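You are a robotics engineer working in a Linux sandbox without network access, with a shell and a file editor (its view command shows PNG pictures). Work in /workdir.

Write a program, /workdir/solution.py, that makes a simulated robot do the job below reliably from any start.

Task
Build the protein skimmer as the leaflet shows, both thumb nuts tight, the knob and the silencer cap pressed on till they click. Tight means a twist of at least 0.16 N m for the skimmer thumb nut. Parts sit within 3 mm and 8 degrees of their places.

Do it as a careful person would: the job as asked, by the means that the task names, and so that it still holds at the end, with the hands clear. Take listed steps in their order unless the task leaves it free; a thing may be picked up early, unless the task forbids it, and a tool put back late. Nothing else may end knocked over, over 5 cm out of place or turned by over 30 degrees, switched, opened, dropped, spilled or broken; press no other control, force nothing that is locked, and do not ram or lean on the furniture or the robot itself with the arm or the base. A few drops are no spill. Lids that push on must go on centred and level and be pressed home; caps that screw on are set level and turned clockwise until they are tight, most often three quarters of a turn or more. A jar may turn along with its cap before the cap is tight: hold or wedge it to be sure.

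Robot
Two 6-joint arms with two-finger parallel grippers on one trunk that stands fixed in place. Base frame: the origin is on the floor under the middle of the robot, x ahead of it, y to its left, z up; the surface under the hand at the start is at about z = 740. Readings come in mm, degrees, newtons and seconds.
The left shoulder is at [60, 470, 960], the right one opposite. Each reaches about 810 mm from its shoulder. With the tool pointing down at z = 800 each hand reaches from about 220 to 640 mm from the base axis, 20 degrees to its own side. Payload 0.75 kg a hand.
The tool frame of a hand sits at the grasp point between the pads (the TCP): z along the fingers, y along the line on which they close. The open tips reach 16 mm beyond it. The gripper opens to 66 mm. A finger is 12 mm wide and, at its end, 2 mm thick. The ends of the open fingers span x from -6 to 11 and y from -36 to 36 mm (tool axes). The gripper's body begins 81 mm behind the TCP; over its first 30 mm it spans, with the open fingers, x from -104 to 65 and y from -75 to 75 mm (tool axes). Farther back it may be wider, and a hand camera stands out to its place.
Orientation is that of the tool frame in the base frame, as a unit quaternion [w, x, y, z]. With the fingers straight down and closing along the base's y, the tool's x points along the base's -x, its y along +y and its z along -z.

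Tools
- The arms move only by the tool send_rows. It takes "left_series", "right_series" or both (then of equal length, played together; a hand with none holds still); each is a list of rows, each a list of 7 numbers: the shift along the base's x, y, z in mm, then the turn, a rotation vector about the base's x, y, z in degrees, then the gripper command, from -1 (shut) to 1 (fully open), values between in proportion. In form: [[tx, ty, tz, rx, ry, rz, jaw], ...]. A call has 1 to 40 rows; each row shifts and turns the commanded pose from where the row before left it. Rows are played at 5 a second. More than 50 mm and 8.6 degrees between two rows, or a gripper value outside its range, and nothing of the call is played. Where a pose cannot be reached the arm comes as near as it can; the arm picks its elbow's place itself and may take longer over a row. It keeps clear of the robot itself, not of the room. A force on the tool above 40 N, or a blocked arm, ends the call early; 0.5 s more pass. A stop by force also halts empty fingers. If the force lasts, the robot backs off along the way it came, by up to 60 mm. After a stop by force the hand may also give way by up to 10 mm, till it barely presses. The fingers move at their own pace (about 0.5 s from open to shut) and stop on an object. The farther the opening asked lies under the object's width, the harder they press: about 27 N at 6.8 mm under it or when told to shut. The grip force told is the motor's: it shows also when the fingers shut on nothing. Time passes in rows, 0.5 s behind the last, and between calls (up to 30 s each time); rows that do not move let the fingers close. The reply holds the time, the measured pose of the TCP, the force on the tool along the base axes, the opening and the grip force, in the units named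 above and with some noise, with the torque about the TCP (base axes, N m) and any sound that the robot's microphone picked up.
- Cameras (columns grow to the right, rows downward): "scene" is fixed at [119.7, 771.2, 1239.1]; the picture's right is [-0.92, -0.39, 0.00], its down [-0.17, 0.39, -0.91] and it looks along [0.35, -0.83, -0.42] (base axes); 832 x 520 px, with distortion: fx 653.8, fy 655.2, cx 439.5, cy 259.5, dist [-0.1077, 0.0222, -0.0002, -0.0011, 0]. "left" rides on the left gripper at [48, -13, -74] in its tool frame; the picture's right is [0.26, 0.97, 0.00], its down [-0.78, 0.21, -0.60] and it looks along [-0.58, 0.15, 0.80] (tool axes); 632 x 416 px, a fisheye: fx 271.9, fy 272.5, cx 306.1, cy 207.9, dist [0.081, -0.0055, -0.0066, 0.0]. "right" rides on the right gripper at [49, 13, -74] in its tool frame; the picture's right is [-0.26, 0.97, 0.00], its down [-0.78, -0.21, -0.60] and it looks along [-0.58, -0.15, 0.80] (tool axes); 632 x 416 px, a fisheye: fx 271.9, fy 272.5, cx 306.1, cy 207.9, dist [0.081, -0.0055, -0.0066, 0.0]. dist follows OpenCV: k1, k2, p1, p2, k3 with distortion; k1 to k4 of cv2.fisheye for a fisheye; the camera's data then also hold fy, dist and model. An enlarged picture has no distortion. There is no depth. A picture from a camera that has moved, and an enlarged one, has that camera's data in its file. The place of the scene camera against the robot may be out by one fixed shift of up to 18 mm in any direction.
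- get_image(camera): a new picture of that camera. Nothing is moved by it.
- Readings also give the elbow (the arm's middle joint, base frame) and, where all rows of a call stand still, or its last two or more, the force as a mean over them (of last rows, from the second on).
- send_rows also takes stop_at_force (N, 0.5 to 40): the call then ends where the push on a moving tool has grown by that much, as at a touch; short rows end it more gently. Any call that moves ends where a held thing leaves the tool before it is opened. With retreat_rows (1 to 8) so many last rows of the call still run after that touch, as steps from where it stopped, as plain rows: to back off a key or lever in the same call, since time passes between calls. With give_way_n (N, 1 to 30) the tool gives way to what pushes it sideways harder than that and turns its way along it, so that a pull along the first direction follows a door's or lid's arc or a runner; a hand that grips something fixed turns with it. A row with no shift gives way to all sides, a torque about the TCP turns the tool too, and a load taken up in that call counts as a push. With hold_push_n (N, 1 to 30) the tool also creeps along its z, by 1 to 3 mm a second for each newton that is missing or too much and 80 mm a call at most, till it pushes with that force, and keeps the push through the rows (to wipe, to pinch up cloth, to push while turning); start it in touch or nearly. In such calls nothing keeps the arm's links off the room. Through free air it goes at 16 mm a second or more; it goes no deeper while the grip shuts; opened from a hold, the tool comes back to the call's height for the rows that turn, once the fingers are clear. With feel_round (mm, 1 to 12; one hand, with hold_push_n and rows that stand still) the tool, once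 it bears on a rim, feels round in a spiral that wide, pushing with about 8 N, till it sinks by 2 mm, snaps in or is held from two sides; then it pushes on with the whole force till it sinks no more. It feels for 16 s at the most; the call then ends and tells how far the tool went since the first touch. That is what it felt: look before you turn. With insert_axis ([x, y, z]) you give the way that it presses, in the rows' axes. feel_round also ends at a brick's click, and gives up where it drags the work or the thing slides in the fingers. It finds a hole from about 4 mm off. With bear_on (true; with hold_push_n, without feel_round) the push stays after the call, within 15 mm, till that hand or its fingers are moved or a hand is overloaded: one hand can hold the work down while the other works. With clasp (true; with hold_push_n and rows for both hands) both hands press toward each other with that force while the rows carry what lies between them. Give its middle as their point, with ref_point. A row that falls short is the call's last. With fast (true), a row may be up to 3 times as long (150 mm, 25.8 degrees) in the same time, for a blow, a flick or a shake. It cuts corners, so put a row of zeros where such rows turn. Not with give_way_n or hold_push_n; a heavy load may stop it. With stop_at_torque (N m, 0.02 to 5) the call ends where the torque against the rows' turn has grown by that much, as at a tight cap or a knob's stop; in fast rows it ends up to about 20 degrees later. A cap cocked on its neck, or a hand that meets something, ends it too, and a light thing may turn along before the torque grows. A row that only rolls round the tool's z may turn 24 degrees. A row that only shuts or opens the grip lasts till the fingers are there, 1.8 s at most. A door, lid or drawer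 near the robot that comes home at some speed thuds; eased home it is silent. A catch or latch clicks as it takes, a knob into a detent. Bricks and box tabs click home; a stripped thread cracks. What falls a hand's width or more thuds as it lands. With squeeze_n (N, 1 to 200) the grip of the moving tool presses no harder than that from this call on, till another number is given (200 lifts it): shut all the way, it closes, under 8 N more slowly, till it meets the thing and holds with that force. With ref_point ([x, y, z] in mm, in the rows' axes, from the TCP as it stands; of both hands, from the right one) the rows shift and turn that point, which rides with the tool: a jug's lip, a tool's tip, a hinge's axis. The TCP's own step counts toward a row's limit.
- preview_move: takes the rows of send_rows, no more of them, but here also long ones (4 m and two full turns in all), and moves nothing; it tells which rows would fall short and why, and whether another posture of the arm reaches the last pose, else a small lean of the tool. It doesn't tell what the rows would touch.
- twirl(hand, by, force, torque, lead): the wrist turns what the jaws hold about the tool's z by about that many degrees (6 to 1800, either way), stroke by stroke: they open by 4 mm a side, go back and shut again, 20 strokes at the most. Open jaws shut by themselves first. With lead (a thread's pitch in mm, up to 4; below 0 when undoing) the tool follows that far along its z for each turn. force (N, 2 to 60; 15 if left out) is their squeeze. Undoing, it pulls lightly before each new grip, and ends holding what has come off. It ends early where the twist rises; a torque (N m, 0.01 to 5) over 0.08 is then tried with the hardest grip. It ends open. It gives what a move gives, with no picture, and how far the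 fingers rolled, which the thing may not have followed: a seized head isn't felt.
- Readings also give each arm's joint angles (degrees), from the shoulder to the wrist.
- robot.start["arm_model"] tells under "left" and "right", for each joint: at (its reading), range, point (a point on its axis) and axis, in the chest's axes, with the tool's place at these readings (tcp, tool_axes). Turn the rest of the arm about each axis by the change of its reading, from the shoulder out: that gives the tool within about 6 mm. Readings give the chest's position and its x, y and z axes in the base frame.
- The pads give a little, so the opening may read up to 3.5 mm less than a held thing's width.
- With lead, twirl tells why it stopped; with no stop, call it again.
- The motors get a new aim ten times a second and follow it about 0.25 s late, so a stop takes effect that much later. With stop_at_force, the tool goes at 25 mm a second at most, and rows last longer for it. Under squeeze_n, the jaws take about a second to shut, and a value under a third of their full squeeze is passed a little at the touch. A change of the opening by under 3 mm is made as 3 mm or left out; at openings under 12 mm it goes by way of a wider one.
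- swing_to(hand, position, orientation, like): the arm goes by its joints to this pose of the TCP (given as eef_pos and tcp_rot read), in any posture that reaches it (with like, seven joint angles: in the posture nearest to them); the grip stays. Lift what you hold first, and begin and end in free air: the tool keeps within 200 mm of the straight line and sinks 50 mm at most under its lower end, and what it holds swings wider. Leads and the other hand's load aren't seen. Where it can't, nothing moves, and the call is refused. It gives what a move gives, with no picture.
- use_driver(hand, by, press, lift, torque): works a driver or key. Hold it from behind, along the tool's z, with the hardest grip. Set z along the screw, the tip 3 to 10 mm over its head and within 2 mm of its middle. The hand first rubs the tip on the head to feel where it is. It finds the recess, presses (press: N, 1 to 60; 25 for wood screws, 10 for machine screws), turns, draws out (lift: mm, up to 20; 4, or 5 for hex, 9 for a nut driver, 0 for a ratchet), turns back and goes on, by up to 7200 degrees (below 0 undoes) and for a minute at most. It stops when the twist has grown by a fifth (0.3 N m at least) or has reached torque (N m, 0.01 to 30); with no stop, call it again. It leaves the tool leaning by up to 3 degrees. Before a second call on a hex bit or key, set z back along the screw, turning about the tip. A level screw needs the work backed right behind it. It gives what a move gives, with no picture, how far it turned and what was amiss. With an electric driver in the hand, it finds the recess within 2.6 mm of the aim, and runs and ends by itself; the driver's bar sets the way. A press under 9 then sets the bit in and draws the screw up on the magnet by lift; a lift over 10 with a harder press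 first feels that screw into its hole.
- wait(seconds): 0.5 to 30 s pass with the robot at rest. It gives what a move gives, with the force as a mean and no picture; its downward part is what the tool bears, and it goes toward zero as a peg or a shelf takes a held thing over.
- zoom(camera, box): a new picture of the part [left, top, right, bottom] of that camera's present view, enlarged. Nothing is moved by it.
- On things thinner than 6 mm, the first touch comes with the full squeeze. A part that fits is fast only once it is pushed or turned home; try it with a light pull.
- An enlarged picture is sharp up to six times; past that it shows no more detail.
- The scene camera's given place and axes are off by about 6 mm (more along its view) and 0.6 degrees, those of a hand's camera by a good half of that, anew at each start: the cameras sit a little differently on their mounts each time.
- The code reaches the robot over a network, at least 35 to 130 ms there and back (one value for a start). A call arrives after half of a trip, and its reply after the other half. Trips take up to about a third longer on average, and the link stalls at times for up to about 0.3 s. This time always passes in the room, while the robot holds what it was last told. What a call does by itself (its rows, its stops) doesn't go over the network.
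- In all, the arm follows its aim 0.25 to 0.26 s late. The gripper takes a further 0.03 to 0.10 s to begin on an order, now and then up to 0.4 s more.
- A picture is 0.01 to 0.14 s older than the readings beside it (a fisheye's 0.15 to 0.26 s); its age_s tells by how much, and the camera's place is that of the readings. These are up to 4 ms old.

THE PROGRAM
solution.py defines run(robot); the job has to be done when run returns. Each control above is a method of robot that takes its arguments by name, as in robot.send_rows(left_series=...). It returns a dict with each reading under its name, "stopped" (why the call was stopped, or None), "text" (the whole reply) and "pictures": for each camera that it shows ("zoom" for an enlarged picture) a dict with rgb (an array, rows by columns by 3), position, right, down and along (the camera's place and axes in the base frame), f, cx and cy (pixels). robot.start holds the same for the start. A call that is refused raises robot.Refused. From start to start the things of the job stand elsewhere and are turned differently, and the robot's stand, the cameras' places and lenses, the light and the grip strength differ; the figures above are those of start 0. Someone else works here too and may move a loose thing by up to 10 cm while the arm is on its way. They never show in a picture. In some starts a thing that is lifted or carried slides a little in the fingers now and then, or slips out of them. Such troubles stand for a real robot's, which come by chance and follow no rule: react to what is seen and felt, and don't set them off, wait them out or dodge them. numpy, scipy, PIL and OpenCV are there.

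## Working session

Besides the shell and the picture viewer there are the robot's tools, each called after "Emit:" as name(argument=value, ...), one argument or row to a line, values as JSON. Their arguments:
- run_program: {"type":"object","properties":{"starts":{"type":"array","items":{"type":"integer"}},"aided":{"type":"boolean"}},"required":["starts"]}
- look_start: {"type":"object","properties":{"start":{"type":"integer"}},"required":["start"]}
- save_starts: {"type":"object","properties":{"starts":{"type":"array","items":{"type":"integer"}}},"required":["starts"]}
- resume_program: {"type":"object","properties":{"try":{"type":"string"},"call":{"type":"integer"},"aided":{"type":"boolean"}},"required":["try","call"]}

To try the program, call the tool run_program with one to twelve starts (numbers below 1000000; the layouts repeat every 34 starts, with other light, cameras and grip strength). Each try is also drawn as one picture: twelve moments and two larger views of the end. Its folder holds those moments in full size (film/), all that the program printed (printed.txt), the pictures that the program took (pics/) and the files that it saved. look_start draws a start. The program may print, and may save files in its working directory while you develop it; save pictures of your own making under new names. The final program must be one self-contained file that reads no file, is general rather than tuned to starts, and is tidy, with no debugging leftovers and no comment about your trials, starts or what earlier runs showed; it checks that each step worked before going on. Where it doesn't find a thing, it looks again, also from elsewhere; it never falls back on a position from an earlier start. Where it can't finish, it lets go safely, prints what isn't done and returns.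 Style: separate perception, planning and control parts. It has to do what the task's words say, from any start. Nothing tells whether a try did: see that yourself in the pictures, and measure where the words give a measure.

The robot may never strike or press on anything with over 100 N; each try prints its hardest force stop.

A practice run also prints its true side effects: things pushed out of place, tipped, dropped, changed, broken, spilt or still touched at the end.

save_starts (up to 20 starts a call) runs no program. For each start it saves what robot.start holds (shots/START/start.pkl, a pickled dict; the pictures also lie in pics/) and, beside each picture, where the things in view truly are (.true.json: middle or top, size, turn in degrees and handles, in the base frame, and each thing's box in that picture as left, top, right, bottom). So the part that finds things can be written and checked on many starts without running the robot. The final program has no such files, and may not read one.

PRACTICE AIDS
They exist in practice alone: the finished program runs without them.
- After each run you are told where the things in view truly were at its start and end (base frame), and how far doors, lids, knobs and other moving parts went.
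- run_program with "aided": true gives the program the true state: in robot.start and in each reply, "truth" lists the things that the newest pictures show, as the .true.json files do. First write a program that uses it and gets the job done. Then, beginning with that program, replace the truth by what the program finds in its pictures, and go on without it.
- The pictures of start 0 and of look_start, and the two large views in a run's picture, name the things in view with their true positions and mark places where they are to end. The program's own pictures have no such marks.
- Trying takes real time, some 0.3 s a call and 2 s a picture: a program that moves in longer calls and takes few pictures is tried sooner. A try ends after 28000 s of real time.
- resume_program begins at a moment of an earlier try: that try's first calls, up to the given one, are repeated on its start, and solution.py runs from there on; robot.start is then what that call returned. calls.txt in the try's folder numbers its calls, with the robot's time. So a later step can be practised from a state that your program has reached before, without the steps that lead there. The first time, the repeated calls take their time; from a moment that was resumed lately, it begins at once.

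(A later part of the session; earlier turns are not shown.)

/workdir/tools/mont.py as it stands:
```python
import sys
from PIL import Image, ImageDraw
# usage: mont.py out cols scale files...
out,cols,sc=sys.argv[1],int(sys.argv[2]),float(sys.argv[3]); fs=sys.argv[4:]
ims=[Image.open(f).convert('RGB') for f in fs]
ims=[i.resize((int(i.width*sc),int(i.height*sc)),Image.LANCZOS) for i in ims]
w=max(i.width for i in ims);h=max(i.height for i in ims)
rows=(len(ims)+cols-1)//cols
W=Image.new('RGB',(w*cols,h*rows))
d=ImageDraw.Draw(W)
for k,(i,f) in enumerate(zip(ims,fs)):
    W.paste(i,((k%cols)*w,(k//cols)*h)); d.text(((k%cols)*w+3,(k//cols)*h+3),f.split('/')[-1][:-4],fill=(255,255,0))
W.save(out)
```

Emit:
run_program(
  starts=[3,12,0],
  aided=true,
)

```text
start 3: the program ran to its end; ended at 284 s after 256 calls; force stops 0; side effects: none; picture: runs/005_start3/film.png
truly, at the start (base frame, mm): skimmer base middle [405.0, 3.0, 812.0], turned -170.0 degrees; large seal middle [278.0, 281.0, 759.0], turned -80.0 degrees; skimmer pump middle [330.0, -129.0, 768.0], turned -18.0 degrees; bubble plate middle [416.0, 174.0, 746.0], turned 84.0 degrees; body tube middle [558.0, 72.0, 795.0], turned 22.0 degrees; cone plate middle [585.0, 306.0, 765.0], turned 169.0 degrees; outlet pipe middle [556.0, -178.0, 823.0], turned -96.0 degrees; air pipe middle [550.0, -228.0, 820.0], turned -96.0 degrees; air silencer middle [461.0, -208.0, 758.0], turned 146.0 degrees; silencer foam middle [487.0, -105.0, 756.0], turned 20.0 degrees; neck tube middle [632.0, -297.0, 772.0], turned -82.0 degrees; small seal middle [292.0, 203.0, 759.0], turned -80.0 degrees; collection cup middle [392.0, -288.0, 770.0], turned -70.0 degrees; cup lid middle [301.0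, -297.0, 753.0], turned -97.0 degrees; skimmer thumb nut middle [474.0, 114.0, 748.0], turned 1.0 degrees; skimmer thumb nut middle [408.0, -137.0, 748.0], turned -145.0 degrees
truly, at the end (base frame, mm): skimmer base middle [405.0, 3.0, 812.0], turned -170.0 degrees; large seal middle [278.0, 281.0, 759.0], turned -80.0 degrees; skimmer pump middle [330.0, -129.0, 768.0], turned -18.0 degrees; bubble plate middle [416.0, 174.0, 746.0], turned 84.0 degrees; body tube middle [558.0, 72.0, 795.0], turned 22.0 degrees; cone plate middle [585.0, 306.0, 765.0], turned 169.0 degrees; outlet pipe middle [556.0, -178.0, 823.0], turned -96.0 degrees; air pipe middle [550.0, -228.0, 820.0], turned -96.0 degrees; air silencer middle [461.0, -208.0, 758.0], turned 146.0 degrees; silencer foam middle [487.0, -105.0, 756.0], turned 20.0 degrees; neck tube middle [632.0, -297.0, 772.0], turned -82.0 degrees; small seal middle [292.0, 203.0, 759.0], turned -80.0 degrees; collection cup middle [392.0, -288.0, 770.0], turned -70.0 degrees; cup lid middle [301.0, -297.0, 753.0], turned -97.0 degrees; skimmer thumb nut middle [474.0, 114.0, 748.0], turned 1.0 degrees; skimmer thumb nut middle [408.0, -137.0, 748.0], turned -145.0 degrees

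start 12: the program ran to its end; ended at 299 s after 256 calls; force stops 0; side effects: none; picture: runs/005_start12/film.png
truly, at the start (base frame, mm): skimmer base middle [469.0, 65.0, 812.0], turned -2.0 degrees; large seal middle [315.0, 354.0, 759.0], turned -95.0 degrees; skimmer pump middle [415.0, 377.0, 768.0], turned -162.0 degrees; bubble plate middle [558.0, 518.0, 746.0], turned -124.0 degrees; body tube middle [414.0, 190.0, 795.0], turned -159.0 degrees; cone plate middle [583.0, 339.0, 765.0], turned -113.0 degrees; outlet pipe middle [592.0, -55.0, 823.0], turned -90.0 degrees; air pipe middle [591.0, -105.0, 820.0], turned -90.0 degrees; air silencer middle [561.0, -189.0, 766.0], turned -179.0 degrees; silencer foam middle [305.0, 40.0, 756.0], turned -39.0 degrees; neck tube middle [517.0, -60.0, 772.0], turned 6.0 degrees; small seal middle [307.0, 275.0, 759.0], turned -95.0 degrees; collection cup middle [479.0, -142.0, 770.0], turned 61.0 degrees; cup lid middle [339.0, -206.0, 753.0], turned 130.0 degrees; skimmer thumb nut middle [397.0, -73.0, 748.0], turned 77.0 degrees; skimmer thumb nut middle [291.0, 94.0, 748.0], turned -117.0 degrees
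truly, at the end (base frame, mm): skimmer base middle [469.0, 65.0, 812.0], turned -2.0 degrees; large seal middle [315.0, 354.0, 759.0], turned -95.0 degrees; skimmer pump middle [415.0, 377.0, 768.0], turned -162.0 degrees; bubble plate middle [558.0, 518.0, 746.0], turned -124.0 degrees; body tube middle [414.0, 190.0, 795.0], turned -159.0 degrees; cone plate middle [583.0, 339.0, 765.0], turned -113.0 degrees; outlet pipe middle [592.0, -55.0, 823.0], turned -90.0 degrees; air pipe middle [591.0, -105.0, 820.0], turned -90.0 degrees; air silencer middle [561.0, -189.0, 766.0], turned -179.0 degrees; silencer foam middle [305.0, 40.0, 756.0], turned -39.0 degrees; neck tube middle [517.0, -60.0, 772.0], turned 6.0 degrees; small seal middle [307.0, 275.0, 759.0], turned -95.0 degrees; collection cup middle [479.0, -142.0, 770.0], turned 61.0 degrees; cup lid middle [339.0, -206.0, 753.0], turned 130.0 degrees; skimmer thumb nut middle [397.0, -73.0, 748.0], turned 77.0 degrees; skimmer thumb nut middle [291.0, 94.0, 748.0], turned -117.0 degrees

start 0: the program ran to its end; ended at 276 s after 256 calls; force stops 0; side effects: none; picture: runs/005_start0/film.png
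truly, at the start (base frame, mm): skimmer base middle [492.0, -105.0, 812.0], turned -7.0 degrees; large seal middle [345.0, 172.0, 759.0], turned -68.0 degrees; skimmer pump middle [518.0, 64.0, 768.0], turned -173.0 degrees; bubble plate middle [331.0, -136.0, 746.0], turned -123.0 degrees; body tube middle [400.0, 340.0, 795.0], turned 173.0 degrees; cone plate middle [554.0, 265.0, 765.0], turned -27.0 degrees; outlet pipe middle [648.0, -250.0, 823.0], turned -93.0 degrees; air pipe middle [646.0, -300.0, 820.0], turned -93.0 degrees; air silencer middle [535.0, -296.0, 758.0], turned -121.0 degrees; silencer foam middle [533.0, -372.0, 756.0], turned -167.0 degrees; neck tube middle [427.0, -430.0, 772.0], turned -23.0 degrees; small seal middle [376.0, 98.0, 759.0], turned -68.0 degrees; collection cup middle [356.0, -437.0, 770.0], turned 93.0 degrees; cup lid middle [434.0, -344.0, 753.0], turned 103.0 degrees; skimmer thumb nut middle [451.0, 13.0, 748.0], turned -155.0 degrees; skimmer thumb nut middle [295.0, -250.0, 748.0], turned -5.0 degrees
truly, at the end (base frame, mm): skimmer base middle [492.0, -105.0, 812.0], turned -7.0 degrees; large seal middle [345.0, 172.0, 759.0], turned -68.0 degrees; skimmer pump middle [518.0, 64.0, 768.0], turned -173.0 degrees; bubble plate middle [331.0, -136.0, 746.0], turned -123.0 degrees; body tube middle [400.0, 340.0, 795.0], turned 173.0 degrees; cone plate middle [554.0, 265.0, 765.0], turned -27.0 degrees; outlet pipe middle [648.0, -250.0, 823.0], turned -93.0 degrees; air pipe middle [646.0, -300.0, 820.0], turned -93.0 degrees; air silencer middle [535.0, -296.0, 758.0], turned -121.0 degrees; silencer foam middle [533.0, -372.0, 756.0], turned -167.0 degrees; neck tube middle [427.0, -430.0, 772.0],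 turned -23.0 degrees; small seal middle [376.0, 98.0, 759.0], turned -68.0 degrees; collection cup middle [356.0, -437.0, 770.0], turned 93.0 degrees; cup lid middle [434.0, -344.0, 753.0], turned 103.0 degrees; skimmer thumb nut middle [451.0, 13.0, 748.0], turned -155.0 degrees; skimmer thumb nut middle [295.0, -250.0, 748.0], turned -5.0 degrees
```

```bash
cd /workdir; ls -la --time-style=full-iso runs/005*/log.pkl runs/005*/solution.py; df -h /workdir | tail -1; du -sh runs/005*; ls runs/005_start3/pics/*png | wc -l; F=($(ls runs/005_start12/pics/*zoom.png)); python3 tools/mont.py /tmp/m.png 4 0.6 ${F[@]: -16}
```

```text
-rw-r--r-- 1 agent agent 115189045 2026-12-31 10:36:57.690208588 +0000 runs/005_start0/log.pkl
-rw-r--r-- 1 agent agent     10142 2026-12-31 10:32:03.000598837 +0000 runs/005_start0/solution.py
-rw-r--r-- 1 agent agent 115190768 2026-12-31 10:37:15.690209347 +0000 runs/005_start12/log.pkl
-rw-r--r-- 1 agent agent     10142 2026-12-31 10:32:04.456875898 +0000 runs/005_start12/solution.py
-rw-r--r-- 1 agent agent 115192157 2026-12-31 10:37:07.718209011 +0000 runs/005_start3/log.pkl
-rw-r--r-- 1 agent agent     10142 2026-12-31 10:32:03.204601493 +0000 runs/005_start3/solution.py
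/dev/vda        252G  2.0G   80G   3% /
163M	runs/005_start0
158M	runs/005_start12
164M	runs/005_start3
97
```

View /tmp/m.png

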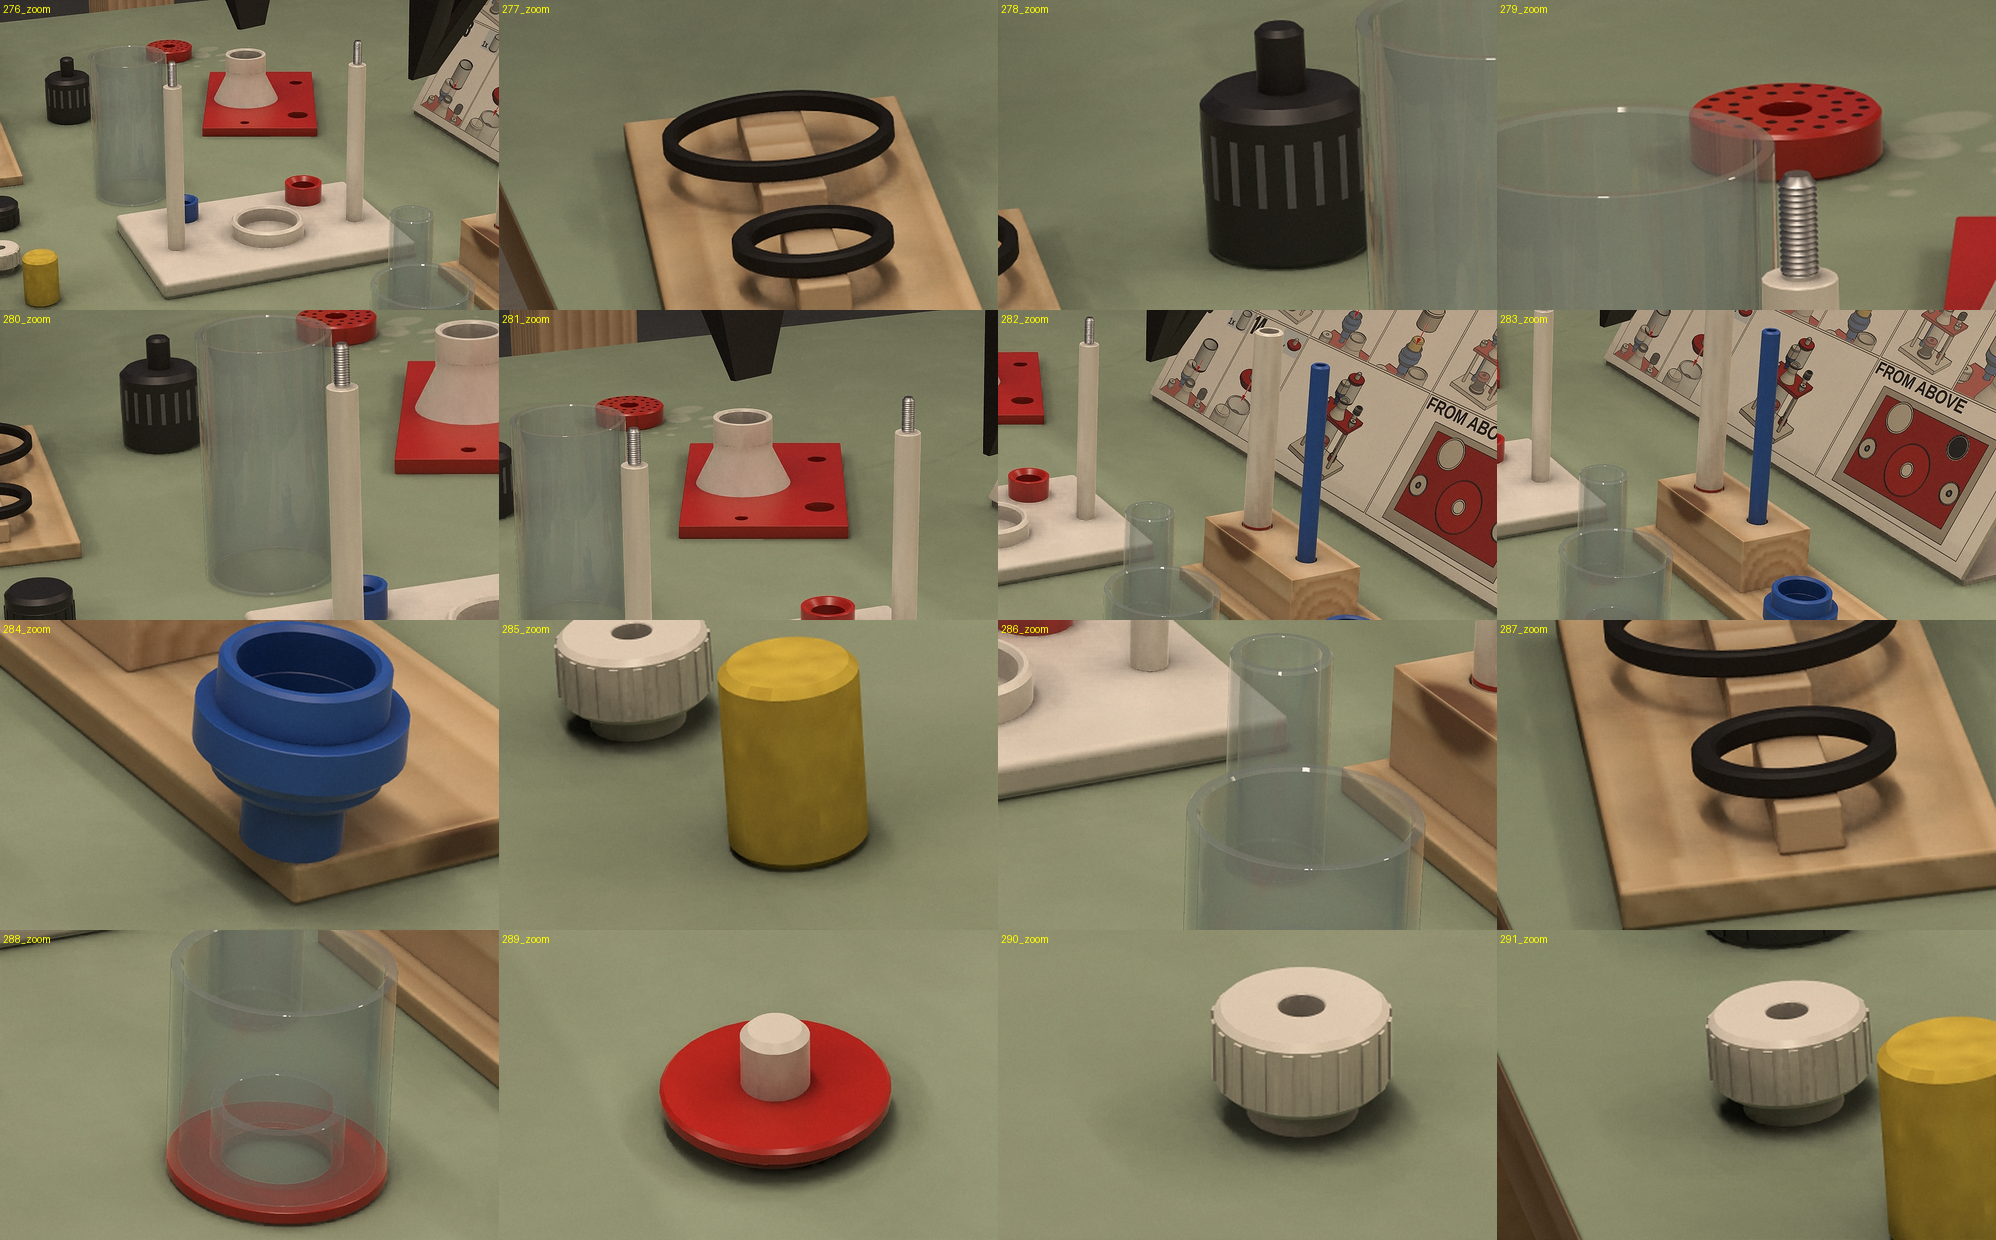

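```bash
cd /workdir
cat > /tmp/a.py <<'E'
import json,cv2,numpy as np
np.set_printoptions(precision=1,suppress=True)
def solve(f,obj,img):
    c=json.load(open(f)); K=np.array([[c['f'],0,c['cx']],[0,c['f'],c['cy']],[0,0,1]])
    ok,rv,tv=cv2.solvePnP(np.array(obj,float),np.array(img,float),K,None,flags=cv2.SOLVEPNP_SQPNP); R=cv2.Rodrigues(rv)[0]; o=(-R.T@tv).ravel()
    print('cam',o,cv2.projectPoints(np.array(obj,float),rv,tv,K,None)[0].reshape(-1,2)-img)
    def bp(u,ax,val):
        d=R.T@np.linalg.solve(K,[u[0],u[1],1]); return o+d*(val-o[ax])/d[ax]
    return bp
bp=solve('runs/002_start3/pics/008_zoom.json',[[-90,-60,12],[90,-60,12],[90,60,12],[-90,60,12],[-90,-60,0],[90,-60,0]],[[142,437],[658,474],[673,363],[217,336],[143,464],[657,503]])
for n,u,z in [('post l',(238,393),12),('post r',(598,416),12),('collar l',(347,405),12),('collar r',(483,408),12),('blue l',(288,355),12),('blue r',(342,356),12),('red l',(519,371),12),('red r',(586,373),12)]: print(n,bp(u,2,z))
for n,u,y in [('post top',(236,87),-12),('stud top',(235,40),-12),('collar top',(347,381),-12),('blue top',(288,325),30),('red top',(519,340),30)]: print(n,bp(u,1,y))
bp=solve('runs/002_start3/pics/009_zoom.json',[[-80,-49,6],[80,-49,6],[80,49,6],[-80,-49,0],[80,-49,0],[80,49,0]],np.array([[36,768],[484,953],[815,778],[38,795],[484,984],[814,806]])-[0,518])
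for n,u,z in [('h1',(205,728),6),('h2',(570,866),6),('h2l',(553,868),6),('big',(664,768),6),('bigl',(626,773),6),('cone l',(245,816),6),('cone r',(507,778),6)]: print(n,bp(np.array(u)-[0,518],2,z))
for n,u,z in [('top l',(278,638),50),('top r',(444,616),50),('in l',(294,636),50),('in r',(427,618),50)]: print(n,bp(np.array(u)-[0,518],2,z))
E
python3 /tmp/a.py;  F=($(ls runs/005_start12/pics/*zoom.png)); G=($(ls runs/005_start0/pics/*zoom.png)); python3 tools/mont.py /tmp/m.png 3 1 ${F[@]:36:3} ${F[@]:2:1} ${G[@]:42:1} ${G[@]:76:1}
```

```text
cam [ 111.6 -822.2  294.8] [[ 0.1 -2.1]
 [ 0.5 -2.5]
 [-0.7  0.6]
 [ 0.8 -0.8]
 [-0.5  3. ]
 [-0.   1.8]]
post l [-66.7  -8.5  12. ]
post r [66.  -7.2 12. ]
collar l [-24.8 -13.7  12. ]
collar r [24.3 -6.9 12. ]
blue l [-57.5  40.4  12. ]
blue r [-36.7  43.4  12. ]
red l [32.8 38.8 12. ]
red r [58.1 41.6 12. ]
post top [-66.5 -12.  128.2]
stud top [-66.9 -12.  145.2]
collar top [-25.2 -12.   20.7]
blue top [-55.5  30.   27.5]
red top [33.3 30.  27.2]
cam [ 522.1 -386.4  303.7] [[-0.7  2.1]
 [-1.2  2.6]
 [-0.9  2.7]
 [ 0.4 -2.1]
 [ 1.  -2.9]
 [ 1.3 -2.4]]
h1 [-67.  -12.3   6. ]
h2 [ 64.6 -12.    6. ]
h2l [ 62.1 -14.8   6. ]
big [44.9 34.2  6. ]
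bigl [39.3 27.3  6. ]
cone l [-17.2 -36.5   6. ]
cone r [17.6  9.9  6. ]
top l [ -8.4 -29.1  50. ]
top r [12.6  0.1 50. ]
in l [ -6.4 -26.4  50. ]
in r [10.3 -2.9 50. ]
```

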